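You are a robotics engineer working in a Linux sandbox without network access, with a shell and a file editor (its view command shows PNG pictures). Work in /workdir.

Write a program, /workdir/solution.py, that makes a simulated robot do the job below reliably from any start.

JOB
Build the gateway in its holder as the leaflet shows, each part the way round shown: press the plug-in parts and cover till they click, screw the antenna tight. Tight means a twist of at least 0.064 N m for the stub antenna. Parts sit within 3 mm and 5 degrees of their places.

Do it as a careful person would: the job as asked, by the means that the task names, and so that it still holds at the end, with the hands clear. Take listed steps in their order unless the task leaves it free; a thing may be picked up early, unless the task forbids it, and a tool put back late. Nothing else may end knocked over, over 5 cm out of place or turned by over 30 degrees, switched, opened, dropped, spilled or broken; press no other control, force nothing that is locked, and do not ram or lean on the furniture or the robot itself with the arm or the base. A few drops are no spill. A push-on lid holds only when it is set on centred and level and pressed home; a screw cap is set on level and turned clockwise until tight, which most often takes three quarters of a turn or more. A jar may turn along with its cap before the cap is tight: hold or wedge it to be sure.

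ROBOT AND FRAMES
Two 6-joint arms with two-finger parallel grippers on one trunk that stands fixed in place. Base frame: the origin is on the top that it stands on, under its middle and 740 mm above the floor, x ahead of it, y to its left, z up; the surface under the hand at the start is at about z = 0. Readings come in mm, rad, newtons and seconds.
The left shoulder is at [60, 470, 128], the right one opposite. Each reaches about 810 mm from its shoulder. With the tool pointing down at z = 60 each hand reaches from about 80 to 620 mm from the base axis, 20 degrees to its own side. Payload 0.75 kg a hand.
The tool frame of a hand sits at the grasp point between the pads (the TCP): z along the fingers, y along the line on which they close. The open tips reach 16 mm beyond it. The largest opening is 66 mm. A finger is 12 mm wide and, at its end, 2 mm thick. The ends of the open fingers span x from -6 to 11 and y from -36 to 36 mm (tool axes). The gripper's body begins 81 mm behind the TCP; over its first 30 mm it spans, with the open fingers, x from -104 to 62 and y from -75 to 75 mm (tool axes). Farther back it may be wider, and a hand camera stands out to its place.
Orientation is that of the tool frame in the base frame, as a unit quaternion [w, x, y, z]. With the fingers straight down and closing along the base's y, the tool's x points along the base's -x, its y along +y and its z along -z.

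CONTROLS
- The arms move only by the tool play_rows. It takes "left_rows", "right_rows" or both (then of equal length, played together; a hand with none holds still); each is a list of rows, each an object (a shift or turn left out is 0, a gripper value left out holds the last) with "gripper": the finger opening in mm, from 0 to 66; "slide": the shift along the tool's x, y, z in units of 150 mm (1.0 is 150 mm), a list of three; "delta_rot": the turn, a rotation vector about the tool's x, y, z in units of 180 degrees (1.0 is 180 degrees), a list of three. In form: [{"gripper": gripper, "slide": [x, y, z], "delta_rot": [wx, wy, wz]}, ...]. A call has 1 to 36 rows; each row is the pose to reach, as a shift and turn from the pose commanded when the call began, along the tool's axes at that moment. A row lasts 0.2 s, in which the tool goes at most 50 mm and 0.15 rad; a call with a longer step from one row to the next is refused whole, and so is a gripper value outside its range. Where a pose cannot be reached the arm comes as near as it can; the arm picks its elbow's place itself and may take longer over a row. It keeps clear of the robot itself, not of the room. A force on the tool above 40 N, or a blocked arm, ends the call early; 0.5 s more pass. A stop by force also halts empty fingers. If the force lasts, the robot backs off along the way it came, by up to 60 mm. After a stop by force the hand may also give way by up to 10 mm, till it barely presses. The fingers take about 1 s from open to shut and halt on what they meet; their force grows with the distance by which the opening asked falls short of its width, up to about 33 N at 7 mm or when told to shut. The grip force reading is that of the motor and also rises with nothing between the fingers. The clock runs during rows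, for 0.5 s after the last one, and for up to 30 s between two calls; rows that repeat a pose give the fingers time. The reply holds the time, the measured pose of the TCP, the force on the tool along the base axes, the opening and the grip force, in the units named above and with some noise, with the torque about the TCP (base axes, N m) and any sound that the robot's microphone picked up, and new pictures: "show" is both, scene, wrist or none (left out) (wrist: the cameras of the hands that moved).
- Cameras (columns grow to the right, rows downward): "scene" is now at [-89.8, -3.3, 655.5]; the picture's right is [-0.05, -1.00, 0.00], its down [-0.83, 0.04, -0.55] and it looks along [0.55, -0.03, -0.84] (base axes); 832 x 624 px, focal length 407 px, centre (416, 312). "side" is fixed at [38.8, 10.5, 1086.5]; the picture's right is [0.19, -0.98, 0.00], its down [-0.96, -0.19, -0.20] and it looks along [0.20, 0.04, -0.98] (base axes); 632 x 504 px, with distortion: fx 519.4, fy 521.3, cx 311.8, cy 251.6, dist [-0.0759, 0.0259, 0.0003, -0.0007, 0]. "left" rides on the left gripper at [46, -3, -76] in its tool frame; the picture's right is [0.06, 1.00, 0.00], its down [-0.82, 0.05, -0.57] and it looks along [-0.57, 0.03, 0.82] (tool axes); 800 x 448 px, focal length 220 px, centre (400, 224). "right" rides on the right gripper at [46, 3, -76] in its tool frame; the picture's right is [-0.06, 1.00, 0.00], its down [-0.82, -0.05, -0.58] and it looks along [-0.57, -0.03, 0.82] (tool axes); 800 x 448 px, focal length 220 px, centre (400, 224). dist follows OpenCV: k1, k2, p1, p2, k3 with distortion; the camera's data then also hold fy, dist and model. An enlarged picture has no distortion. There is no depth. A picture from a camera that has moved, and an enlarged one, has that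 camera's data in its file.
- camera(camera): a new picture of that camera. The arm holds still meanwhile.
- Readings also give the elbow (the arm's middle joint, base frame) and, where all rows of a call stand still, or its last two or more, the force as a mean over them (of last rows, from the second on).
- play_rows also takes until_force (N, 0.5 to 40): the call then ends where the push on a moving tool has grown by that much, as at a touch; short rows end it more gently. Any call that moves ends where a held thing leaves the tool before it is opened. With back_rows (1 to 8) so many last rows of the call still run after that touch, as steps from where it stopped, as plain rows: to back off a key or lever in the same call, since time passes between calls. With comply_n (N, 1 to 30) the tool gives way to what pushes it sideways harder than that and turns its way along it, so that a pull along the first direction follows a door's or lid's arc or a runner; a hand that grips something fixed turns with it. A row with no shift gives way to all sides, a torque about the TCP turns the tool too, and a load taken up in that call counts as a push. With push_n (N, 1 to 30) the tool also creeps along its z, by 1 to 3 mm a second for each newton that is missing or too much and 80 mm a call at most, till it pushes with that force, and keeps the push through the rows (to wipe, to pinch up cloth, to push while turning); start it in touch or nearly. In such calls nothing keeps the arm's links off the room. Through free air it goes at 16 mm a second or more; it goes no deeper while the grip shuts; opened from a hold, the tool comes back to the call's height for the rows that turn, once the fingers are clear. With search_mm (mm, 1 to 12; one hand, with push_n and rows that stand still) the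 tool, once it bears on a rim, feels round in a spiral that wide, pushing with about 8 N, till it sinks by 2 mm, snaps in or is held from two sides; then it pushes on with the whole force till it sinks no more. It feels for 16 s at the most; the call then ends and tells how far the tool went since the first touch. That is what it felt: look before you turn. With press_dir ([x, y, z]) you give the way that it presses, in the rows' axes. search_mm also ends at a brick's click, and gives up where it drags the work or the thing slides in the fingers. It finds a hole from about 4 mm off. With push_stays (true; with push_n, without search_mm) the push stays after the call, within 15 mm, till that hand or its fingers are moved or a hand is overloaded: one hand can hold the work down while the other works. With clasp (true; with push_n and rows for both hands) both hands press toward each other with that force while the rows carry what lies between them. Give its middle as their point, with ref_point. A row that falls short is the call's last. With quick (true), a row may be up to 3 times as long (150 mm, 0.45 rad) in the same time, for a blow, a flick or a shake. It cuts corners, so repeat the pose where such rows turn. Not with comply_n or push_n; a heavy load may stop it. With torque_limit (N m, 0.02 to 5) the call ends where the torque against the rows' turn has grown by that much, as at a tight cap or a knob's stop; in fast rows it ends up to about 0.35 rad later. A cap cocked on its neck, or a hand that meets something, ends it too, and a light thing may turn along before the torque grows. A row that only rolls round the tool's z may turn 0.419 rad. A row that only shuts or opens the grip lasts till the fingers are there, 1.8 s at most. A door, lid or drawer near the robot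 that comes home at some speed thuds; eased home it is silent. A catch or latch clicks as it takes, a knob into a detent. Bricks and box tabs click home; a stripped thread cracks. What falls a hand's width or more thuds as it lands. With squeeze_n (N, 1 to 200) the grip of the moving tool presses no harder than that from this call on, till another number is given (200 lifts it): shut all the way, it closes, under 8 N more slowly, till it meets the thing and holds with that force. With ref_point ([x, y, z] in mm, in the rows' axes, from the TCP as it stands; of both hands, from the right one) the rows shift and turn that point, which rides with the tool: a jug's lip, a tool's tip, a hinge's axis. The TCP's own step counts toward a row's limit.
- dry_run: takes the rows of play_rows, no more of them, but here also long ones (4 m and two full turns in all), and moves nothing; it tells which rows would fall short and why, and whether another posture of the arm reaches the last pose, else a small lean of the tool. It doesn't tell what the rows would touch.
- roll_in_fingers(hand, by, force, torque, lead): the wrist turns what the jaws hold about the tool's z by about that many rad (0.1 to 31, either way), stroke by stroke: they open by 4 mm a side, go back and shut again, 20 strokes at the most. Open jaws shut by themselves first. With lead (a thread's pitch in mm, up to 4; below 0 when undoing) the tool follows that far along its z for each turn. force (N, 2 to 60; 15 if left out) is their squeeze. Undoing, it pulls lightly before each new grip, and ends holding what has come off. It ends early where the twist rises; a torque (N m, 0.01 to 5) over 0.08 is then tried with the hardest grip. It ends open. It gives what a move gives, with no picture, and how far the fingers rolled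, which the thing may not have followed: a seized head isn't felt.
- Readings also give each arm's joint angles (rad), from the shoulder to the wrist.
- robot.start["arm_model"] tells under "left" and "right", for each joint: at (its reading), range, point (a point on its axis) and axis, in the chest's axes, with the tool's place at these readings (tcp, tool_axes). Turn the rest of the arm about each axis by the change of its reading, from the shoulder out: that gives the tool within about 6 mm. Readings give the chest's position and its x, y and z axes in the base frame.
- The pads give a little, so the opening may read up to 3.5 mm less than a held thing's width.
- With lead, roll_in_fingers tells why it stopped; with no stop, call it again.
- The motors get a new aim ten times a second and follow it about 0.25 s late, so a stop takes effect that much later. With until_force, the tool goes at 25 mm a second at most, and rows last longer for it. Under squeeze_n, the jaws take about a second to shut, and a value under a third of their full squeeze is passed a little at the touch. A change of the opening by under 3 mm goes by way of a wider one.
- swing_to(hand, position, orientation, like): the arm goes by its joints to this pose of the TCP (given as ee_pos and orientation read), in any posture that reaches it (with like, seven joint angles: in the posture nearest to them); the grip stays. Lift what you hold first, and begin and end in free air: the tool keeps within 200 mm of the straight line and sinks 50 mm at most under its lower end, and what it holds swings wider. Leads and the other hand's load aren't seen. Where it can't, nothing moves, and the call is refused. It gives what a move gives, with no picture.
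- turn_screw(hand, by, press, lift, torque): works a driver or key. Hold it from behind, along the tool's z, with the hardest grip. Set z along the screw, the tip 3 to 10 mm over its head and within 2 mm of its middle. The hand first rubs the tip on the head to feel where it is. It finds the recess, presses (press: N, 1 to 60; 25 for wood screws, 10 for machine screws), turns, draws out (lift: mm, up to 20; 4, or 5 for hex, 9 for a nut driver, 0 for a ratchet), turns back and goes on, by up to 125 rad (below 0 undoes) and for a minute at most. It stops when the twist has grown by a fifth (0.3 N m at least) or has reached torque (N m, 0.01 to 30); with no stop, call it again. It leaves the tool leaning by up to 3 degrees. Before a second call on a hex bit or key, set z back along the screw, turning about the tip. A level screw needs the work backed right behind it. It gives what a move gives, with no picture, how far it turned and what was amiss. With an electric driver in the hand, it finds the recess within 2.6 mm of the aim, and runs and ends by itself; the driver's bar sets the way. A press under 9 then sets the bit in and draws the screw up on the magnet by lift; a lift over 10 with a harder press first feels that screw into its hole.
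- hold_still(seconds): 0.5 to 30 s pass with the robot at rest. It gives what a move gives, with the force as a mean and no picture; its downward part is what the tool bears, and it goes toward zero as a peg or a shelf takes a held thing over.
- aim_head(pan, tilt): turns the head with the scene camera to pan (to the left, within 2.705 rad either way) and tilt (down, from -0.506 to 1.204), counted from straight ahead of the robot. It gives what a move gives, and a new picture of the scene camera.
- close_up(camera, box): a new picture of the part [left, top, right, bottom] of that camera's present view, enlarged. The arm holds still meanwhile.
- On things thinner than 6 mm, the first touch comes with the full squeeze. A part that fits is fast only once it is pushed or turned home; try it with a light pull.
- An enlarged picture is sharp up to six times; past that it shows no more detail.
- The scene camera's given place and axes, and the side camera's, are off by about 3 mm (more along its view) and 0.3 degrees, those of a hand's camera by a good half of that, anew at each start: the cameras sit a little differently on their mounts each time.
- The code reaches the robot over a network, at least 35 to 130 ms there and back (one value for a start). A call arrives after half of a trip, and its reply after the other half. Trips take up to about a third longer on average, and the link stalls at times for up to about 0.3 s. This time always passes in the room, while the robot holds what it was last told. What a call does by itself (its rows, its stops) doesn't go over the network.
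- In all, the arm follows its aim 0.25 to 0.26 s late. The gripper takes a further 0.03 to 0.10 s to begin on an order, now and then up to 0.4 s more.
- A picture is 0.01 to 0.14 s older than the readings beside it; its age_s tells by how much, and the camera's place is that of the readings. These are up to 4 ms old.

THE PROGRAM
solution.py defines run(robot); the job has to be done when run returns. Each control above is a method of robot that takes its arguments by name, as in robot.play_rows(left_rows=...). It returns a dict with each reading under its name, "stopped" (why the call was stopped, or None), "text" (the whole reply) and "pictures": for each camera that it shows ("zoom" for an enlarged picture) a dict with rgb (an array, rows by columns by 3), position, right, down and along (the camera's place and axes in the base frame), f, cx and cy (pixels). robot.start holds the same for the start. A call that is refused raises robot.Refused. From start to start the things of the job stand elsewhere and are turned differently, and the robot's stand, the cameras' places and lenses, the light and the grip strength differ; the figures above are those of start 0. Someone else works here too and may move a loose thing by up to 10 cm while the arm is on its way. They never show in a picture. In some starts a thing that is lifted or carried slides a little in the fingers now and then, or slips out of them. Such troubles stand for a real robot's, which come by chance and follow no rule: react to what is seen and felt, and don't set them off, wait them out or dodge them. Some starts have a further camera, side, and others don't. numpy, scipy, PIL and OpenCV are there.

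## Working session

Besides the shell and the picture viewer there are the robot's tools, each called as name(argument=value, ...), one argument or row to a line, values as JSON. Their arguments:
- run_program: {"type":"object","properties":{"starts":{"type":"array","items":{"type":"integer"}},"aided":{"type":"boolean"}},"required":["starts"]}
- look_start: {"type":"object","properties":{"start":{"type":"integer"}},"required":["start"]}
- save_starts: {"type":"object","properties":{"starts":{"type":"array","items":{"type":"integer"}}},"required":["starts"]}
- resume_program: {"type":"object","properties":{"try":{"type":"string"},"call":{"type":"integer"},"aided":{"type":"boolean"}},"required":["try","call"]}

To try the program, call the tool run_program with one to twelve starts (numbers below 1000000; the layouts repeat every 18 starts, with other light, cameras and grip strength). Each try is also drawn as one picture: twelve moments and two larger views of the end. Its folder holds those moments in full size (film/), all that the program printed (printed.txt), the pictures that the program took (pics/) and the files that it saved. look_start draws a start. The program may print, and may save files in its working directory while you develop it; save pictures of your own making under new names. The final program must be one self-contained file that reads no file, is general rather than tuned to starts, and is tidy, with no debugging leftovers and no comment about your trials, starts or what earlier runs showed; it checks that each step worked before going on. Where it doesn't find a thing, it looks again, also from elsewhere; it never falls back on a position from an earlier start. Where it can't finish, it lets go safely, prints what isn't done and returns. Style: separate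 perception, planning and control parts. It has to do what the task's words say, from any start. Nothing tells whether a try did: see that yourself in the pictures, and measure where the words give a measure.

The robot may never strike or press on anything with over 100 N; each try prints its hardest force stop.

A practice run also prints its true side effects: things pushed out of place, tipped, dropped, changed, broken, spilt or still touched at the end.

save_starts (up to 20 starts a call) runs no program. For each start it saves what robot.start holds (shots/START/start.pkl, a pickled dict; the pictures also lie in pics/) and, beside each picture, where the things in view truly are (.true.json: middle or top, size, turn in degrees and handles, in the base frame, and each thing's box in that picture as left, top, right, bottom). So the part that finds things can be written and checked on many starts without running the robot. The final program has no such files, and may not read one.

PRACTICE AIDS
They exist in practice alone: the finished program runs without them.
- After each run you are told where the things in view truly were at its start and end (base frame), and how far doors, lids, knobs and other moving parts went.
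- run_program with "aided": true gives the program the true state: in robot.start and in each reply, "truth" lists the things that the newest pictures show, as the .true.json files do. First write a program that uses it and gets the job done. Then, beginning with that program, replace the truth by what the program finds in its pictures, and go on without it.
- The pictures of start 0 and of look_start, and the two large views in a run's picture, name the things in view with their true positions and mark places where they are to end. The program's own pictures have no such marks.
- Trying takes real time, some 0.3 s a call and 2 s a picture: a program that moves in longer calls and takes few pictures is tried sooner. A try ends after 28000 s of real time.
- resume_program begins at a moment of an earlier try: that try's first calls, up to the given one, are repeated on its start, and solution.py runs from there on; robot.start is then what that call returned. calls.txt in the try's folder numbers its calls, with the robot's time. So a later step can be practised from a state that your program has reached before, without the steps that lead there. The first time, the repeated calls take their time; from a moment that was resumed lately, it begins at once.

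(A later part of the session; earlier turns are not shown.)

```bash
cd /workdir; cat src/a_geometry.py src/b_model.py src/c_parts.py
```

```text
"""Builds the gateway shown on the leaflet with a two-armed robot.

Parts of this file: geometry, shape models, perception, planning, control, and the job itself.
Lengths are in mm. A pose is a 4 x 4 matrix.
"""
import functools
import itertools
import math

import cv2
import numpy as np
from scipy.spatial.transform import Rotation

# ======================================================================================
# Geometry
# ======================================================================================

UP = np.array([0.0, 0.0, 1.0])


def turn(vector):
    """Rotation matrix of a rotation vector (rad)."""
    return cv2.Rodrigues(np.asarray(vector, float).reshape(3, 1))[0]


def turn_vector(matrix):
    return Rotation.from_matrix(matrix[:3, :3]).as_rotvec()


def pose(rotation=None, position=(0, 0, 0)):
    result = np.eye(4)
    if rotation is not None:
        result[:3, :3] = rotation[:3, :3]
    result[:3, 3] = position
    return result


def shift(x=0.0, y=0.0, z=0.0):
    return pose(None, (x, y, z))


def about(axis, degrees):
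    return pose(turn(np.eye(3)["xyz".index(axis)] * math.radians(degrees)))


def inverse(p):
    return pose(p[:3, :3].T, -p[:3, :3].T @ p[:3, 3])


def apply(p, points):
    return np.asarray(points, float) @ p[:3, :3].T + p[:3, 3]


def difference(a, b):
    """Shift and turn, along the common frame's axes, that lead from pose b to pose a."""
    return np.r_[a[:3, 3] - b[:3, 3], turn_vector(a[:3, :3] @ b[:3, :3].T)]


def nudged(p, step):
    """Pose p after a shift and a turn about its own origin, along the common frame's axes."""
    return pose(turn(step[3:]) @ p[:3, :3], p[:3, 3] + step[:3])


def apart(a, b):
    """Distance (mm) and angle (degrees) between two poses."""
    step = difference(a, b)
    return float(np.linalg.norm(step[:3])), math.degrees(np.linalg.norm(step[3:]))


def heading(vector):
    return math.degrees(math.atan2(vector[1], vector[0]))


def lean(vector):
    """Angle in degrees between a unit vector and the vertical."""
    return math.degrees(math.acos(np.clip(vector[2], -1, 1)))


def unit(vectors):
    return vectors / np.maximum(np.linalg.norm(vectors, axis=-1, keepdims=True), 1e-9)


# ======================================================================================
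# Shape models
# ======================================================================================


def rectangle(x, y, length, width, corner=0.0):
    a, b = length / 2, width / 2
    points = [(a, -b), (a, b), (-a, b), (-a, -b)]
    if corner:
        c = corner
        points = [(a, c - b), (a, b - c), (a - c, b), (c - a, b), (-a, b - c), (-a, c - b), (c - a, -b), (a - c, -b)]
    return np.array(points) + (x, y)


def circle(x, y, diameter, sides=12):
    angles = (np.arange(sides) + 0.5) * 2 * math.pi / sides
    radius = diameter / (1 + math.cos(math.pi / sides))
    return np.c_[np.cos(angles), np.sin(angles)] * radius + (x, y)


class Solid:
    """A convex body made of stacked rings of corners, each running counter-clockwise.

    trust weighs its edges in a fit; creases tells whether the edges inside its outline show.
    """

    def __init__(self, rings, colour, trust=1.0, creases=True):
        self.rings, self.colour, self.trust, self.creases = rings, colour, trust, creases
        following = np.roll(rings, -1, axis=1)
        sides = unit(np.cross(following[:-1] - rings[:-1], rings[1:] - rings[:-1])).reshape(-1, 3)
        top = unit(np.cross(rings[0, 1] - rings[0, 0], rings[0, 2] - rings[0, 1]))
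        self.normals = np.vstack([sides, top, -top])
        anchors = np.vstack([rings[:-1].reshape(-1, 3), rings[-1, 0], rings[0, 0]])
        self.offsets = np.sum(self.normals * anchors, axis=1)
        self.corners = rings.reshape(-1, 3)
        self.flat = np.linalg.norm(rings[-1, 0] - rings[0, 0]) < 0.1
        if self.flat:
            self.edges = np.stack([rings[-1], following[-1]], axis=1)
        else:
            self.edges = np.concatenate([np.stack([rings, following], axis=2).reshape(-1, 2, 3),
                                         np.stack([rings[:-1], rings[1:]], axis=2).reshape(-1, 2, 3)])


class Model:
    """A thing as a set of coloured solids."""

    def __init__(self):
        self.solids = []

    def stack(self, levels, colour, place=np.eye(4), **options):
        rings = np.array([np.c_[outline, np.full(len(outline), z)] for outline, z in levels])
        self.solids.append(Solid(apply(place, rings), colour, **options))

    def prism(self, outline, bottom, top, colour, **options):
        self.stack([(outline, bottom), (outline, top)], colour, **options)

    def block(self, x, y, length, width, bottom, top, colour, bevel=0.0, **options):
        if not bevel:
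            self.prism(rectangle(x, y, length, width), bottom, top, colour, **options)
            return
        outer = rectangle(x, y, length, width, bevel)
        inner = rectangle(x, y, length - 2 * bevel, width - 2 * bevel, bevel / 3)
        self.stack([(inner, bottom), (outer, bottom + bevel), (outer, top - bevel), (inner, top)], colour, **options)

    def mark(self, outline, z, colour, layer=1, **options):
        self.prism(outline, z, z + 0.01 * layer, colour, **options)

    def rim(self, x, y, length, width, wall, bottom, top, colour, chamfer=0.0, **options):
        """Four walls round an opening of the given length and width, chamfered on the inside."""
        levels = [(wall, bottom), (wall, top)]
        if chamfer:
            levels = [(wall, bottom), (wall, top - chamfer), (wall - chamfer, top)]
        for side in (-1, 1):
            self.stack([(rectangle(x + side * (length / 2 + wall - thick / 2), y, thick, width + 2 * wall), z)
                        for thick, z in levels], colour, **options)
            self.stack([(rectangle(x, y + side * (width / 2 + wall - thick / 2), length + 2 * wall, thick), z)
                        for thick, z in levels], colour, **options)

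    def add(self, other, place, trust=1.0):
        self.solids += [Solid(apply(place, s.rings), s.colour, s.trust * trust, s.creases) for s in other.solids]

    @property
    def corners(self):
        return np.vstack([solid.corners for solid in self.solids])

    def skin(self, spacing):
        """Points spread over the model's edges."""
        ends = np.concatenate([solid.edges for solid in self.solids if not solid.flat])
        points = np.vstack([np.linspace(a, b, int(np.linalg.norm(b - a) / spacing) + 2) for a, b in ends])
        return points[np.unique(np.round(points / spacing * 2), axis=0, return_index=True)[1]]


# ======================================================================================
# The kit and the robot's own shape. A part's origin is the middle of its underside.
# ======================================================================================

TABLE, MAT = (105, 126, 148), (190, 148, 148)
BLACK, CHARCOAL, SLATE, GREY, LIGHT = (42, 44, 50), (68, 68, 72), (94, 96, 98), (143, 142, 138), (192, 191, 187)
WHITE, GOLD, COPPER, RED = (229, 226, 217), (225, 195, 115), (215, 145, 85), (190, 76, 71)
YELLOW, ORANGE, PURPLE = (231, 191, 63), (220, 125, 64), (119, 87, 163)
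GREEN, BLUE, PALE_GREEN = (90, 158, 95), (95, 143, 210), (104, 183, 116)

ON_FRONT, ALONG_X = about("x", 90), about("y", 90)
LEDGE, BOARD_LEVEL, PCB = 15.0, 17.0, 3.0
RADIO_AT, INPUT_AT, RELAYS_AT, CELL_AT = (-47, -3.5), (47, -3.5), ((-8, 29), (28, 29)), (-45, 29)
SIGNAL_AT, POWER_AT, POST_AT = (-40, -31), (30, -31), (61, 32)
FINGERTIP = np.array([3.3, 0.0, 16.0])


def holder_model():
    """The holder with the housing in it."""
    m = Model()
    m.block(0, 0, 206, 130, 0, 8, GREY, bevel=0.7, creases=False)
    for a, b in itertools.product((-1, 1), repeat=2):
        m.block(a * 84.45, b * 39.45, 7.7, 27.7, 8, 13.4, WHITE, bevel=0.5, creases=False)
        m.block(a * 69.9, b * 49.5, 19.4, 7.7, 8, 13.4, WHITE, bevel=0.5, creases=False)
        m.prism(circle(a * 96.7, b * 57.8, 8.5), 8, 8.6, (105, 105, 102), creases=False, trust=0.4)
    m.block(0, 0, 160, 90, 8, 11, SLATE, creases=False)
    m.rim(0, 0, 148.4, 78.5, 5.8, 11, LEDGE, SLATE)
    m.rim(0, 0, 148.4, 78.5, 2.2, LEDGE, 19.4, SLATE)
    m.block(0, -46.1, 15.7, 2, 8, 11.7, RED, creases=False)
    for x, y in ((-68, 33), (66, -32), (68, 33), (-66, -32)):
        m.prism(circle(x, y, 7.2), 11, BOARD_LEVEL, SLATE)
    for x, y in ((-68, 33), (66, -32)):
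        m.stack([(circle(x, y, 3.7), BOARD_LEVEL), (circle(x, y, 3.7), 19), (circle(x, y, 1.5), 24)], GREY,
                creases=False)
    return m


def board_model():
    m, floor = Model(), PCB + 0.1
    m.block(0.1, 0, 146, 76.2, 0, PCB, (72, 125, 90), trust=0.5, creases=False)
    for (x, y), pad in ((RADIO_AT, PALE_GREEN), (INPUT_AT, BLUE)):
        m.rim(x, y, 46.1, 32.1, 2.0, PCB, 5.3, BLACK, chamfer=1.3)
        m.mark(rectangle(x, y, 46.1, 32.1), floor, pad, trust=0)
        m.mark(rectangle(x + 19.65, y, 5.3, 19.35), floor, WHITE, 2)
        for i, side in itertools.product(range(6), (-1, 1)):
            m.mark(circle(x + (i - 2.5) * 5.71, y + side * 8, 2.45, 8), floor, GOLD, 2)
    for x, y in RELAYS_AT:
        m.rim(x, y, 20.1, 13.1, 2.0, PCB, 5.3, BLACK, chamfer=1.1)
        m.mark(rectangle(x, y, 20.1, 13.1), floor, CHARCOAL, trust=0)
        for a, b in itertools.product((-1, 1), repeat=2):
            m.mark(circle(x + a * 6, y + b * 2.87, 2.45, 8), floor, GOLD, 2)
    x, y = CELL_AT
    m.rim(x, y, 25.1, 14.5, 2.1, PCB, 5.5, BLACK, chamfer=1.1)
    m.mark(rectangle(x, y, 25.1, 14.5), floor, CHARCOAL, trust=0)
    m.mark(rectangle(x + 8.5, y, 8.1, 14.2), floor, RED, 2)
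    for a, b in itertools.product((-1, 1), repeat=2):
        m.block(x + a * 9.5, y + b * 8, 3.6, 0.8, 5.5, 12.4, None, trust=0)
    for (x, y), ways, colour in ((SIGNAL_AT, 4, GREEN), (POWER_AT, 3, ORANGE)):
        m.rim(x, y, 5.1 * ways + 0.6, 11.6, 1.65, PCB, 8.65, colour, chamfer=1.4)
        m.mark(rectangle(x, y, 5.1 * ways + 0.6, 11.6), floor, colour, trust=0)
        for i in range(ways):
            m.mark(circle(x + (i - (ways - 1) / 2) * 5.08, y, 2.45, 8), floor, (185, 160, 85), 2)
    m.block(0, -3, 22.1, 27.9, PCB, 21.5, (62, 62, 66), bevel=0.85, creases=False)
    for x, y in ((-67.6, 32.9), (65.8, -31.8)):
        m.mark(circle(x, y, 4.1), PCB, None, trust=0.5)
    m.stack([(circle(*POST_AT, diameter), z) for diameter, z in ((5.9, PCB), (5.9, 29), (3, 32))], (150, 125, 50),
            creases=False, trust=0.3)
    return m


def module_model(circuit, label):
    m = Model()
    m.block(0, 0, 46, 32, 0, 7.15, BLACK, bevel=0.85, creases=False)
    m.mark(rectangle(0, 0, 43, 29), 7.15, circuit, trust=0.3)
    m.block(-7.8, 0, 24.9, 22.45, 7.15, 14.2, (115, 125, 140), creases=False, trust=0.1)
    m.mark(rectangle(-7.8, 0, 24.9, 22.45), 14.2, (170, 172, 178), trust=0.3)
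    m.mark(rectangle(-7.8, 0, 23.6, 21.1), 14.2, label, 2)
    m.block(17.4, 0, 7.7, 20.25, 7.15, 14.2, LIGHT, creases=False, trust=0.1)
    m.mark(rectangle(17.4, 0, 7.7, 20.25), 14.2, LIGHT)
    m.mark(rectangle(17.4, 0, 5.57, 18.1), 14.2, (48, 48, 50), 2)
    return m


def relay_model():
    m = Model()
    m.block(0, 0, 20, 12.9, 0, 16, YELLOW, bevel=0.4)
    for side in (-1, 1):
        m.mark(rectangle(side * 7.1, 0, 2, 8.15), 16, (48, 44, 42))
    return m


def cell_model():
    m = Model()
    m.prism(circle(-7.25, 0, 14.5, 24), -12.5, 5.35, PURPLE, place=ALONG_X)
    m.prism(circle(-7.25, 0, 14.5, 24), 5.35, 11.35, RED, place=ALONG_X)
    return m


def cover_model():
    m = Model()
    m.block(0, 0, 160, 45, 0, 38, LIGHT)
    m.block(0, -33.75, 160, 22.5, 0, 12.7, LIGHT)
    m.block(0, 33.75, 160, 22.5, 0, 23.85, LIGHT)
    m.mark(rectangle(0, 0, 144.8, 30), 38, (55, 60, 72))
    m.mark(rectangle(*SIGNAL_AT, 22.6, 13.2), 12.7, (55, 65, 75))
    m.mark(rectangle(*POWER_AT, 17.5, 13.2), 12.7, (55, 65, 75))
    m.mark(circle(*POST_AT, 8.7), 23.85, (45, 45, 52))
    return m


def cover_screen():
    """The cover without its clear window."""
    m = Model()
    m.rim(0, 0, 144.8, 30, 7.6, 36, 38, None)
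    m.rim(0, 0, 156, 41, 2, 0, 36, None)
    m.block(0, -33.75, 160, 22.5, 0, 12.7, None)
    m.block(0, 33.75, 160, 22.5, 0, 23.85, None)
    return m


def terminal_model(ways, colour):
    m = Model()
    m.block(0, 0, 5.08 * ways - 0.2, 10.9, 0, 24.9, colour, bevel=0.45)
    for i in range(ways):
        x = (i - (ways - 1) / 2) * 5.08
        m.mark(circle(x, 0, 3.6), 24.9, None)
        for face in (ON_FRONT, about("z", 180) @ ON_FRONT):
            m.mark(rectangle(x, 16.6, 3.05, 4.05), 5.45, BLACK, place=face)
    return m


def antenna_model():
    m = Model()
    m.prism(circle(0, 0, 12.1, 20), 0, 11, COPPER, creases=False)
    profile = ((12.2, 11), (12.2, 50), (11.6, 54), (10.6, 56.5), (9, 57.6), (6, 58))
    m.stack([(circle(0, 0, diameter, 20), z) for diameter, z in profile], (62, 60, 68), creases=False)
    return m


def leaflet_model():
    m = Model()
    m.stack([(rectangle(0, -95.5, 420, 2), 0), (rectangle(0, 38, 420, 2), 265)], WHITE, creases=False)
    return m


def leaflet_bulk():
    m = Model()
    m.stack([(rectangle(0, -10, 425, 213), 0), (rectangle(0, 28, 425, 22), 265)], None)
    return m


def finger_model(gap):
    """Both fingers in the tool's frame."""
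    m, colour = Model(), (40, 41, 48)
    knuckle = np.array([(19.2, -38.8), (-20.7, -38.8), (-26.8, -55.8), (18.7, -59), (25.6, -54.8), (27.1, -50.8),
                        (26.1, -46.3)])
    for side in (-1, 1):
        def section(back, front, inner, outer):
            return rectangle((back + front) / 2, side * (gap + inner + outer) / 2, front - back, outer - inner)

        m.stack([(section(-20.7, 19.2, 5.8, 25.1), -38.8), (section(-1.5, 8.4, -0.15, 1.4), 15.9)], colour,
                creases=False)
        near, far = sorted((-side * (gap / 2 + 6.5), -side * (gap / 2 + 25.2)))
        m.prism(knuckle, near, far, colour, trust=0, place=ON_FRONT)
        m.prism(section(-22.3, 18.7, 8, 25.2), -97, -58, colour, trust=0)
    return m


def gripper_model():
    """The gripper's rail, its two cameras and the wrist, in the tool's frame."""
    m = Model()
    m.block(-4, 0, 66, 150, -133, -83, None)
    m.prism(np.array([(-34, -110), (-105, -93), (-116, -117), (-73, -139), (-34, -134)]), -24, 24, None, place=ON_FRONT)
    m.block(42, 0, 42, 30, -96, -73, None)
    m.block(0, 0, 70, 70, -240, -133, None)
    return m


def stand_model(shoulders, head):
    """The mast that leans back to the head, and the feet of the arms."""
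    m = Model()
    m.prism(circle(0, 0, 105), 0, 10, BLACK)
    m.stack([(circle(0, 0, 64), 0), (circle(head[0] - 45, head[1], 44), head[2] - 60)], BLACK)
    for x, y, z in shoulders:
        m.prism(circle(x, y, 225, 8), 0, 22, BLACK)
        m.prism(circle(x, y, 150), 22, z + 30, BLACK)
    return m


class Kind:
    """What is known of one sort of thing.

    areas: how many square mm of which colours a view from above shows of it.
    rests: the turns in which it may lie, the usual one first. period: the turn after which it looks the same.
    axis: the number of the axis about which it is round, if any.
    holds: where the fingertips go, along which of its axes they close, its width there, and the most that they
    may be open beyond that width.
    entry: the height above its seat at which it meets its guides. force: the hardest push to seat it (N).
    """

    def __init__(self, name, model, areas, rests=(), period=360, axis=None, holds=(), entry=0.0, force=0.0,
                 bulk=None, screen=None):
        self.name, self.model, self.areas, self.period, self.axis = name, model, areas, period, axis
        self.rests = [np.eye(4)] + list(rests)
        self.holds, self.entry, self.force = holds, entry, force
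        self.bulk, self.screen = bulk or model, screen or model
        self.corners = model.corners
        low, high = self.corners.min(0), self.corners.max(0)
        self.middle, self.size = (low + high) / 2, high - low
        self.span = float(np.linalg.norm(self.size))
        self.small, self.clicks = self.span < 80, force > 0

    def resting(self, rest, yaw, position):
        """Its pose with the middle over a position and the lowest corner at that position's height."""
        turned = about("z", yaw) @ rest
        middle = apply(turned, self.middle)
        return shift(*(position - np.r_[middle[:2], apply(turned, self.corners)[:, 2].min()])) @ turned

    def skin(self):
        return self.model.skin(self.span / 16)

    def turned(self, axis, degrees):
        """A turn about one of its axes through its middle."""
        return shift(*self.middle) @ about(axis, degrees) @ shift(*-self.middle)

    def tidied(self, place):
        """The same pose, with a round thing rolled so that its z (or else its x) points as far up as it can."""
        if self.axis is None:
            return place
        raised = 2 if self.axis == 0 else 0
        rolls = [place @ self.turned("xyz"[self.axis], degrees) for degrees in range(0, 360, 2)]
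        return max(rolls, key=lambda rolled: rolled[2, raised]) if abs(place[2, self.axis]) < 0.8 else place

    def lowest(self, place):
        return float(apply(place, self.corners)[:, 2].min())


TOPPLED = (about("x", 90), about("y", 90), about("x", 180))
MODULE_HOLDS = [((-4, 0, 8), "y", 22.5, 6), ((0, 0, 4.5), "y", 32, 16)]
LEAFLET = Kind("leaflet", leaflet_model(), {LIGHT: 60000}, bulk=leaflet_bulk())
HOLDER = Kind("holder", holder_model(), {LIGHT: 9000, SLATE: 9000})
BOARD = Kind("main board", board_model(), {GREEN: 3500, BLUE: 700},
             holds=[((0, -3, 10), "y", 28, 16), ((0, -3, 10), "x", 22, 16)], entry=7)
INPUT = Kind("input module", module_model((44, 63, 101), BLUE), {BLUE: 400}, TOPPLED,
             holds=MODULE_HOLDS, entry=2.4, force=22)
RADIO = Kind("radio module", module_model((44, 80, 61), PALE_GREEN), {GREEN: 600}, TOPPLED,
             holds=MODULE_HOLDS, entry=2.4, force=22)
RELAY = Kind("relay", relay_model(), {YELLOW: 300}, TOPPLED, period=180,
             holds=[((0, 0, 7), "x", 20, 16), ((0, 0, 7), "y", 13, 16)], entry=2.4, force=22)
CELL = Kind("backup cell", cell_model(), {PURPLE: 200}, (about("y", 90), about("y", -90)), axis=0,
            holds=[((0, 0, 5.5), "y", 14.5, 16)], entry=9.5, force=22)
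COVER = Kind("cover", cover_model(), {LIGHT: 9000, BLACK: 2000},
             holds=[((0, 0, 27.5), "y", 45, 16)], entry=8.5, force=30, screen=cover_screen())
SIGNAL = Kind("signal terminal", terminal_model(4, GREEN), {GREEN: 350}, TOPPLED, period=180,
              holds=[((0, 0, 16), "x", 20.2, 16), ((0, 0, 16), "y", 11, 16)], entry=8, force=22)
POWER = Kind("power terminal", terminal_model(3, ORANGE), {ORANGE: 250}, TOPPLED, period=180,
             holds=[((0, 0, 16), "x", 15.1, 16), ((0, 0, 16), "y", 11, 16)], entry=8, force=22)
ANTENNA = Kind("stub antenna", antenna_model(), {BLACK: 450}, (about("y", 90),), axis=2,
               holds=[((0, 0, 32), "y", 12, 16)], entry=9.5)


def on_board(spot, z=PCB):
    return shift(*spot, BOARD_LEVEL + z)


# The leaflet's steps in their order, each with the part's seat in the holder's frame.
STEPS = [(BOARD, shift(z=BOARD_LEVEL)), (INPUT, on_board(INPUT_AT)), (RADIO, on_board(RADIO_AT)),
         (RELAY, on_board(RELAYS_AT[0])), (RELAY, on_board(RELAYS_AT[1])), (CELL, on_board(CELL_AT)),
         (COVER, shift(z=LEDGE + 0.9)), (SIGNAL, on_board(SIGNAL_AT)), (POWER, on_board(POWER_AT)),
         (ANTENNA, on_board(POST_AT, 23.5))]
ANTENNA_TORQUE = 0.064


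class Thing:
    """One thing of the job, its seat, and where it was last seen (None while it is lost)."""

    def __init__(self, kind, seat=None):
        self.kind, self.seat, self.pose, self.fitted = kind, seat, None, False
        self.lost_at, self.not_at = None, []

    @property
    def middle(self):
        return apply(self.pose, self.kind.middle)

    def lose(self):
        self.lost_at, self.pose = self.lost_at if self.pose is None else self.middle, None
```

```bash
cd /workdir; cat src/d_fit.py src/e_find.py
```

```text
# ======================================================================================
# Perception: pictures, and fitting models to them
# ======================================================================================


def tones(colours):
    """Two hue coordinates and a lightly weighted brightness, which change little with the light."""
    logs = np.log(np.asarray(colours, np.float32) + 14)
    red, green, blue = logs[..., 0], logs[..., 1], logs[..., 2]
    return np.stack([red - green, (red + green) / 2 - blue, (red + green + blue) / 6], axis=-1)


def having_hue(pixels, colour, tolerance):
    close = np.linalg.norm((tones(pixels) - tones(colour))[:, :2], axis=1) < tolerance
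    return pixels[close & (pixels.max(1) > 70)]


def white_balance(picture):
    """Gains for red, green and blue that give the table in a picture its usual colour."""
    pixels = np.asarray(picture["rgb"], np.float32)[::4, ::4].reshape(-1, 3)
    table = np.array(TABLE, float)
    for tolerance in (0.28, 0.18, 0.12):
        alike = having_hue(pixels, table, tolerance)
        if len(alike) > 200:
            table = np.median(alike, axis=0)
    return TABLE / table


class View:
    """A picture, evened out in colour and exposure, and its camera's pose (x right, y down, z ahead)."""

    def __init__(self, picture, balance=1.0, camera_pose=None):
        rgb = np.asarray(picture["rgb"], np.float32) * np.asarray(balance, np.float32)
        pixels = rgb[::6, ::6].reshape(-1, 3)
        levels = np.concatenate([having_hue(pixels, colour, 0.16).mean(1) / np.mean(colour) for colour in (TABLE, MAT)])
        exposure = np.median(levels) if len(levels) > 0.15 * len(pixels) else pixels.mean() / 105
        self.smooth = cv2.GaussianBlur(rgb / np.float32(np.clip(exposure, 0.6, 1.6)), (0, 0), 0.9)
        self.focal, self.middle = float(picture["f"]), np.array([picture["cx"], picture["cy"]], float)
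        self.size = np.array(rgb.shape[1::-1])
        axes = np.array([picture["right"], picture["down"], picture["along"]], float).T
        told = pose(Rotation.from_matrix(axes).as_matrix(), picture["position"])
        self.pose = told if camera_pose is None else camera_pose

    def pixels(self, local):
        return local[..., :2] / np.maximum(local[..., 2:], 1.0) * self.focal + self.middle

    def project(self, points):
        return self.pixels(apply(inverse(self.pose), points))

    def rays(self, pixels):
        """Directions in the camera's frame, one unit deep."""
        flat = (np.asarray(pixels, float) - self.middle) / self.focal
        return np.concatenate([flat, np.ones_like(flat[..., :1])], axis=-1)

    def on_level(self, pixels, z):
        """Where the rays through these pixels meet a level plane."""
        rays = self.rays(pixels) @ self.pose[:3, :3].T
        return self.pose[:3, 3] + rays * (z - self.pose[2, 3]) / np.minimum(rays[..., 2:], -1e-3)

    def shows(self, pixels, margin=0):
        return np.all((pixels > margin) & (pixels < self.size - margin), axis=-1)

    def sample(self, pixels):
        grid = (pixels - 0.5).astype(np.float32)
        return cv2.remap(self.smooth, grid[..., 0], grid[..., 1], cv2.INTER_LINEAR, borderMode=cv2.BORDER_REPLICATE)


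class Hits:
    """What the rays through some pixels meet first among things, given as (model, pose) pairs."""

    def __init__(self, view, things, pixels, up=UP):
        count = len(pixels)
        self.depth = np.full(count, np.inf)
        self.thing, self.solid = np.full(count, -1), np.full(count, -1)
        self.colour, self.normal = np.full((count, 3), np.nan), np.zeros((count, 3))
        rays = view.rays(pixels)
        for number, (model, place) in enumerate(things):
            local = inverse(view.pose) @ place
            eye = inverse(local)[:3, 3]
            directions = rays @ local[:3, :3]
            for index, solid in enumerate(model.solids):
                corners = apply(local, solid.corners)
                if corners[:, 2].max() < 1:
                    continue
                chosen = np.arange(count)
                if corners[:, 2].min() > 1:
                    outline = view.pixels(corners)
                    low, high = outline.min(0), outline.max(0)
                    chosen = np.flatnonzero((pixels[:, 0] >= low[0]) & (pixels[:, 0] <= high[0])
                                            & (pixels[:, 1] >= low[1]) & (pixels[:, 1] <= high[1]))
                if not len(chosen):
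                    continue
                slope = directions[chosen] @ solid.normals.T + 1e-12
                reach = (solid.offsets - solid.normals @ eye) / slope
                entries = np.where(slope < 0, reach, -np.inf)
                face, entry = entries.argmax(1), entries.max(1)
                hit = (entry < np.where(slope > 0, reach, np.inf).min(1)) & (entry > 0) & (entry < self.depth[chosen])
                chosen = chosen[hit]
                self.depth[chosen], self.thing[chosen], self.solid[chosen] = entry[hit], number, index
                self.normal[chosen] = solid.normals[face[hit]] @ place[:3, :3].T
                self.colour[chosen] = np.nan if solid.colour is None else solid.colour
        self.colour *= (0.62 + 0.38 * np.clip(self.normal @ up, 0, 1))[:, None]


class Edges:
    """Points on the edges of a model that a view should show, with the colours on their two sides."""

    def __init__(self, view, model, place, others=(), spacing=7.0, up=UP):
        self.view = view
        local = inverse(view.pose) @ place
        ends = np.concatenate([solid.edges for solid in model.solids])
        owner = np.concatenate([np.full(len(solid.edges), i) for i, solid in enumerate(model.solids)])
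        trust = np.array([solid.trust for solid in model.solids])[owner]
        flat = view.pixels(apply(local, ends))
        lengths = np.minimum(np.linalg.norm(flat[:, 1] - flat[:, 0], axis=1), 2000)
        counts = np.where((lengths > 1.2) & (trust > 0), np.ceil(lengths / spacing), 0).astype(int)
        edge = np.repeat(np.arange(len(ends)), counts)
        share = (np.arange(len(edge)) - np.repeat(np.cumsum(counts) - counts, counts) + 0.5) / counts[edge]
        points = ends[edge, 0] + share[:, None] * (ends[edge, 1] - ends[edge, 0])
        seen = apply(local, points)
        keep = view.shows(view.pixels(seen), 4) & (seen[:, 2] > 20)
        edge, points, seen = edge[keep], points[keep], seen[keep]
        across = unit(flat[edge, 1] - flat[edge, 0])[:, ::-1] * (1, -1)
        pixels, n = view.pixels(seen), len(edge)
        things = [(model, place)] + list(others)
        hits = Hits(view, things, np.vstack([pixels - 0.05 * across, pixels + 0.05 * across,
                                             pixels - 1.8 * across, pixels + 1.8 * across]), up)
        depth, solid, thing = (a.reshape(4, n) for a in (hits.depth, hits.solid, hits.thing))
        colour, normal = hits.colour.reshape(4, n, 3), hits.normal.reshape(4, n, 3)
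        own = (thing[:2] == 0) & (solid[:2] == owner[edge])
        visible = own.any(0) & (depth[:2].min(0) > seen[:, 2] - 0.4)
        visible &= ~((thing[2:] > 0) & (depth[2:] < seen[:, 2] - 1)).any(0)
        known = ~np.isnan(colour[..., 0])
        plain = np.nan_to_num(colour, nan=0.0)
        sharp = (np.abs(plain[0] - plain[1]).max(1) > 8) | (known[0] != known[1])
        contrast = np.linalg.norm(plain[3] - plain[2], axis=1)
        outline = known[2] != known[3]
        inside = own.all(0)
        creases = np.array([solid.creases for solid in model.solids])[owner[edge]]
        keep = visible & sharp & (outline | (contrast > 25)) & (creases | ~inside)
        keep &= ~inside | (np.sum(normal[0] * normal[1], axis=1) < 0.85)
        self.points, self.across, self.edge = points[keep], across[keep], edge[keep]
        self.sides = colour[2:, keep]
        self.weight = (trust[edge] * np.minimum(lengths[edge] / counts[edge] / spacing, 1)
                       * np.where(inside, 0.3, 1.0))[keep]

    def search(self, place, reach):
        """Looks across each edge for the step in colour that suits it. Gives places and strengths."""
        pixels = self.view.project(apply(place, self.points))
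        steps = np.arange(-reach - 3, reach + 4)
        lines = pixels[:, None] + steps[None, :, None] * self.across[:, None]
        along = 1.2 * self.across[:, None, ::-1] * (1, -1)
        profile = (self.view.sample(lines - along) + self.view.sample(lines + along)) / 2
        slope = profile[:, 3:-1] - profile[:, 1:-3]
        steepness = np.linalg.norm(slope, axis=2)
        left, middle, right = steepness[:, :-2], steepness[:, 1:-1], steepness[:, 2:]
        before, after = tones(profile[:, :-6]), tones(profile[:, 6:])
        first, second = tones(self.sides[0])[:, None], tones(self.sides[1])[:, None]
        expected = np.where(np.isnan(second), after, second) - np.where(np.isnan(first), before, first)
        suits = np.clip(np.sum(unit(expected) * unit(after - before), axis=2), 0, 1) ** 2
        likeness = np.exp(-np.nan_to_num(np.sum((before - first) ** 2, axis=2)) / 1.2
                          - np.nan_to_num(np.sum((after - second) ** 2, axis=2)) / 1.2)
        strength = suits * likeness * middle ** 2 / (middle ** 2 + 14 ** 2)
        strength *= (middle >= left) & (middle > right) & self.view.shows(lines[:, 3:-3], 2)
        best = np.argmax(strength * np.exp(-0.5 * (steps[3:-3] / (reach + 1)) ** 2), axis=1)
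        pick = np.arange(len(best)), best
        fraction = 0.5 * (left[pick] - right[pick]) / np.minimum(left[pick] - 2 * middle[pick] + right[pick], -1e-6)
        found = pixels + (steps[3:-3][best] + np.clip(fraction, -0.5, 0.5))[:, None] * self.across
        return found, strength[pick]

    def misfit(self, place, found):
        """How far each found edge lies from the model's (pixels), and its change with the pose."""
        view = self.view
        world = apply(place, self.points)
        local = apply(inverse(view.pose), world)
        gradient = np.c_[self.across, -np.sum(self.across * local[:, :2], axis=1) / local[:, 2]]
        gradient = (gradient * view.focal / local[:, 2:]) @ view.pose[:3, :3].T
        return (np.sum((found - view.pixels(local)) * self.across, axis=1),
                np.c_[gradient, np.cross(world - place[:3, 3], gradient)])


def stiffness(millimetres, degrees, axes=np.eye(3)):
    """Weights that tie a fit to its prior pose, from the doubt along and about three axes."""
    doubt = np.r_[np.broadcast_to(millimetres, 3), np.radians(np.broadcast_to(degrees, 3))]
    frame = np.kron(np.eye(2), axes[:3, :3])
    return frame @ np.diag(doubt ** -2.0) @ frame.T


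class Fit:
    """The pose at which a model's edges best match those in some views.

    score is the share of the model's visible edges that were found where they should be.
    """

    def __init__(self, model, sights, start, weights, reaches=(12, 7, 4, 3), prior=None, up=UP, spacing=7.0):
        self.pose, self.score, self.support, self.certainty = start, 0.0, 0.0, weights
        prior = start if prior is None else prior
        for reach in reaches:
            edges = [Edges(view, model, self.pose, others, spacing, up) for view, others in sights]
            edges = [e for e in edges if len(e.points) > 3]
            if not edges:
                self.score = 0.0
                return
            weight = np.concatenate([e.weight for e in edges])
            for _ in range(2):
                matches = [e.search(self.pose, reach) for e in edges]
                strength = np.concatenate([match[1] for match in matches])
                for width in (1.0, 0.6, 0.35, 0.3):
                    parts = [e.misfit(self.pose, match[0]) for e, match in zip(edges, matches)]
                    misfit, change = (np.concatenate(part) for part in zip(*parts))
                    trust = 0.5 * weight * strength / (1 + (misfit / (width * (reach + 1))) ** 2) ** 2
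                    self.certainty = change.T @ (change * trust[:, None]) + weights
                    pull = change.T @ (trust * misfit) + weights @ difference(prior, self.pose)
                    self.pose = nudged(self.pose, np.linalg.solve(self.certainty, pull))
            self.support = float(np.sum(weight * np.minimum(strength / 0.35, 1) * np.exp(-(misfit / 1.8) ** 2)))
            self.score = self.support / float(weight.sum())

    def doubt(self):
        """Standard errors of the position (mm) and of the turn (degrees), at their worst."""
        spread = np.linalg.inv(self.certainty)
        return (math.sqrt(np.linalg.eigvalsh(spread[:3, :3])[-1]),
                math.degrees(math.sqrt(np.linalg.eigvalsh(spread[3:, 3:])[-1])))


# ======================================================================================
# Perception: finding things
# ======================================================================================

TOP_SHADES, SIDE_SHADES = (0.7, 0.9, 1.15), (0.35, 0.55, 0.85)
PALETTE = {TABLE: (0.6, 0.8, 1.0, 1.2), MAT: (0.6, 0.8, 1.0, 1.2), BLACK: (0.7, 1.2), SLATE: (0.85, 1.15),
           LIGHT: (0.7, 0.9, 1.2), BLUE: (0.9, 1.15), GREEN: (0.5, 0.75, 1.1), YELLOW: (0.45, 0.7, 1.05),
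           ORANGE: (0.45, 0.7, 1.05), PURPLE: (0.6, 1.0)}


def mismatch(picture_tones, colour, shades):
    """Squared distance of each pixel's tone from the nearest shade of a colour."""
    return np.min([np.sum((picture_tones - tone) ** 2, axis=-1) for tone in tones(np.outer(shades, colour))], axis=0)


def nearest_colour(colours):
    picture_tones = tones(colours)
    return np.argmin([mismatch(picture_tones, colour, shades) for colour, shades in PALETTE.items()], axis=0)


class ColourMap:
    """The table from above, as one mask for each colour of the palette."""

    CELL, CORNER, CELLS = 2.0, np.array([-90.0, -640.0]), (430, 620)

    def __init__(self, view, radius=math.inf):
        cells = np.moveaxis(np.indices(self.CELLS), 0, -1)
        self.points = np.dstack([self.CORNER + cells * self.CELL, np.full(self.CELLS, 10.0)])
        self.view, pixels = view, view.project(self.points)
        shown = view.shows(pixels, 1) & (np.linalg.norm(self.points - view.pose[:3, 3], axis=-1) < radius)
        labels = np.where(shown, nearest_colour(view.sample(pixels)), -1)
        self.masks = {colour: labels == number for number, colour in enumerate(PALETTE)}
        self.bare = self.masks[TABLE].copy()

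    def explain(self, model, place, wholly):
        """Takes the colours of a known thing off the map; with wholly, all that its outline covers."""
        hits = Hits(self.view, [(model, place)], self.view.project(self.points[::2, ::2]).reshape(-1, 2))
        labels = np.where(hits.thing == 0, nearest_colour(np.nan_to_num(hits.colour)), -1)
        labels = np.kron(labels.reshape(self.points[::2, ::2].shape[:2]), np.ones((2, 2), int))
        for number, colour in enumerate(PALETTE):
            own = labels >= 0 if wholly or colour in (BLACK, SLATE, LIGHT) else labels == number
            self.masks[colour] &= cv2.dilate(own.astype(np.uint8), np.ones((7, 7), np.uint8)) == 0

    def spots(self, kind, count):
        """The places whose colours best suit a kind of thing."""
        spread = max(kind.size[:2].max(), 0.7 * kind.size[2]) / self.CELL / 2.4
        score = np.ones(self.CELLS, np.float32)
        for colour, area in kind.areas.items():
            mask = self.masks[colour].astype(np.float32)
            near, around = (cv2.GaussianBlur(mask, (0, 0), s) * 2 * math.pi * (s * self.CELL) ** 2 / area
                            for s in (spread, 2.5 * spread))
            score *= near / (near + 0.5) / (1 + (around / 4) ** 2)
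        spots = []
        for _ in range(count):
            cell = np.unravel_index(score.argmax(), score.shape)
            if score[cell] < 0.15 ** len(kind.areas):
                break
            middle = self.view.on_level(self.view.project(self.points[cell]), 3 + kind.middle[2])
            spots.append(np.r_[middle[:2], 3.0])
            cv2.circle(score, (int(cell[1]), int(cell[0])), int(2.2 * spread), 0, -1)
        return spots

    def is_bare(self, spot, radius):
        return self.bare[np.linalg.norm(self.points[..., :2] - spot[:2], axis=-1) < radius].mean() > 0.97


class Patch:
    """A coarse cut-out of a view, in which a model is slid about to where its colours fit best.

    Other things hide the model where they are nearer than its centre by the margin; elsewhere they are its ground.
    """

    HALF, LIMIT = 22, 0.12

    def __init__(self, view, centre, span, leeway, others, margin=0.0):
        self.view, self.centre = view, view.project(centre)
        depth = max(apply(inverse(view.pose), centre)[2], 30.0)
        scale = view.focal / depth
        self.step = 0.56 * span * scale / self.HALF
        self.leeway = int(leeway * scale / self.step) + 1
        pixels = self.grid(self.HALF + self.leeway)
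        blur = 0.25 * self.step * np.array([(-1, -1), (-1, 1), (1, -1), (1, 1)])
        self.tones = tones(np.mean([view.sample(pixels + offset) for offset in blur], axis=0))
        hits = Hits(view, others, pixels.reshape(-1, 2))
        self.usable = view.shows(pixels) & (hits.depth.reshape(pixels.shape[:2]) > depth - margin)
        self.ground = np.minimum(*(mismatch(self.tones, colour, PALETTE[colour]) for colour in (TABLE, MAT)))
        behind = np.nan_to_num(hits.colour).reshape(self.tones.shape)
        for step in itertools.product((-1, 0, 1), repeat=2):
            colours = np.roll(behind, step, (0, 1))
            alike = np.min([np.sum((self.tones - tones(colours * shade)) ** 2, axis=-1) for shade in TOP_SHADES], axis=0)
            self.ground = np.where(colours.any(axis=-1), np.minimum(self.ground, alike), self.ground)
        self.gains = {}

    def grid(self, half):
        steps = np.arange(-half, half + 1) * self.step
        return self.centre + np.stack(np.meshgrid(steps, steps), axis=-1)

    def gain(self, colour, on_top):
        """How much better than the bare ground a colour explains each pixel, from -1 to 1."""
        if (colour, on_top) not in self.gains:
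            own = mismatch(self.tones, colour, TOP_SHADES if on_top else SIDE_SHADES)
            gain = np.exp(-own / self.LIMIT) - np.exp(-self.ground / self.LIMIT * 2)
            self.gains[colour, on_top] = (gain * self.usable).astype(np.float32)
        return self.gains[colour, on_top]

    def scores(self, model, place):
        """The summed gain of a model for every shift, and the number of cells that it covers."""
        pixels = self.grid(self.HALF)
        hits = Hits(self.view, [(model, place)], pixels.reshape(-1, 2))
        colours = list({solid.colour for solid in model.solids} - {None})
        numbers = np.array([colours.index(s.colour) if s.colour else -1 for s in model.solids] + [-1])[hits.solid]
        total = np.zeros((2 * self.leeway + 1,) * 2, np.float32)
        for (number, colour), on_top in itertools.product(enumerate(colours), (True, False)):
            mask = (numbers == number) & ((hits.normal[:, 2] > 0.6) == on_top)
            if mask.any():
                mask = mask.reshape(pixels.shape[:2]).astype(np.float32)
                total += cv2.matchTemplate(self.gain(colour, on_top), mask, cv2.TM_CCORR)
        return total, max(int(np.sum(numbers >= 0)), 1)

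    def slide(self, kind, place):
        """The gain at the best level shift of a thing, and its pose there."""
        total, _ = self.scores(kind.model, place)
        row, column = np.unravel_index(total.argmax(), total.shape)
        middle = apply(place, kind.middle)
        pixel = self.view.project(middle) + (np.array([column, row]) - self.leeway) * self.step
        return float(total[row, column]), shift(*(self.view.on_level(pixel, middle[2]) - middle)) @ place


class Sighting:
    """A fitted pose of a thing, and how well its edges and its colours agree with the view."""

    def __init__(self, view, kind, start, others, height_doubt, rough=True, may_lean=False):
        tilt_doubt = 10.0 if kind.small or may_lean else 1.5
        scale = view.focal / np.linalg.norm(apply(start, kind.middle) - view.pose[:3, 3])
        reach = int(np.clip(0.07 * kind.span * scale, 4, 18))
        fit = Fit(kind.model, [(view, others)], start, stiffness((20, 20, height_doubt), (tilt_doubt, tilt_doubt, 15)),
                  (reach, (reach + 5) // 2, 4, 3) if rough else (4, 3),
                  spacing=float(np.clip(kind.span * scale / 45, 2.5, 7)))
        patch = Patch(view, apply(fit.pose, kind.middle), kind.span, 0, others)
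        total, cells = patch.scores(kind.model, fit.pose)
        self.pose, self.edges, self.fill = kind.tidied(fit.pose), fit.score, float(total.max()) / cells
        self.merit = fit.support * fit.score ** 2 * math.sqrt(max(self.fill, 0.0))
        self.sure = self.edges > 0.55 and self.fill > 0.12


def resting_poses(kind, spot):
    """Every way in which a thing may lie at a spot, in steps of a turn fine enough to start a fit."""
    places = []
    for rest in kind.rests:
        round_from_above = kind.axis is not None and abs(rest[2, kind.axis]) > 0.9
        period = 1 if round_from_above else kind.period if rest[2, 2] > 0.9 else 360
        places += [kind.resting(rest, yaw, spot) for yaw in np.arange(0, period, 15 if kind.small else 10)]
    return places


def twins(view, kind, place):
    """The other poses in which a box shows the same outline: turned over, or mirrored in depth."""
    middle = apply(place, kind.middle)
    sight = unit(middle - view.pose[:3, 3])
    mirrored = pose((np.eye(3) - 2 * np.outer(sight, sight)) @ place[:3, :3] * (1, 1, -1), middle) @ shift(*-kind.middle)
    return [mirrored] + [start @ kind.turned(axis, 180) for start in (place, mirrored) for axis in "xyz"]


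def brought_forward(view, kind, place, supports):
    """The pose on the same line of sight at which a thing is clear of the supports, and rests on them."""
    points = apply(inverse(view.pose) @ place, kind.skin)
    sunk = float(np.max(points[:, 2] - Hits(view, supports, view.pixels(points)).depth, initial=0.0))
    middle = apply(place, kind.middle)
    return shift(*((view.pose[:3, 3] - middle) * sunk / max(apply(inverse(view.pose), middle)[2], 30.0))) @ place


def leanings(kind, place):
    """Poses in which a thing is tipped from this one to all sides."""
    middle = apply(place, kind.middle)
    return [shift(*middle) @ about("z", yaw) @ about("x", tilt) @ about("z", -yaw) @ shift(*-middle) @ place
            for yaw in range(0, 360, 45) for tilt in ((20, 40) if kind.small else (12, 26))]


def recognise(view, kind, guesses, leeway, others=(), supports=(), height_doubt=3.0):
    """The best sighting of a thing, starting from some guessed poses that may be leeway mm off.

    supports are those of the other things on which it may have come to lie.
    """
    patch = Patch(view, apply(guesses[0], kind.middle), kind.span, leeway, others, 70.0 if supports else 0.0)

    def best_from(places, may_lean=False):
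        starts, sightings = [], []
        for _, place in sorted((patch.slide(kind, place) for place in places), key=lambda entry: -entry[0]):
            if len(starts) < 4 and all(apart(place, start)[1] > (10 if may_lean else 20) for start in starts):
                starts.append(place)
        for start in starts:
            sightings.append(Sighting(view, kind, start, others, height_doubt, may_lean=may_lean))
            raised = brought_forward(view, kind, start, supports)
            if raised[2, 3] > start[2, 3] + 3:
                sightings.append(Sighting(view, kind, raised, others, height_doubt, may_lean=True))
        return max(sightings, key=rank)

    def rank(sighting):
        return sighting.merit * (1.0 if sighting.pose[2, 2] > -0.5 else 0.85)

    best = best_from(guesses)
    if best.edges < 0.7 and best.fill > 0.05 and supports:
        best = max(best, best_from(leanings(kind, best.pose), may_lean=True), key=rank)
    if kind.small and len(guesses) > 1:
        best = max([best] + [Sighting(view, kind, twin, others, height_doubt, rough=False)
                             for twin in twins(view, kind, best.pose)], key=rank)
    return best
```

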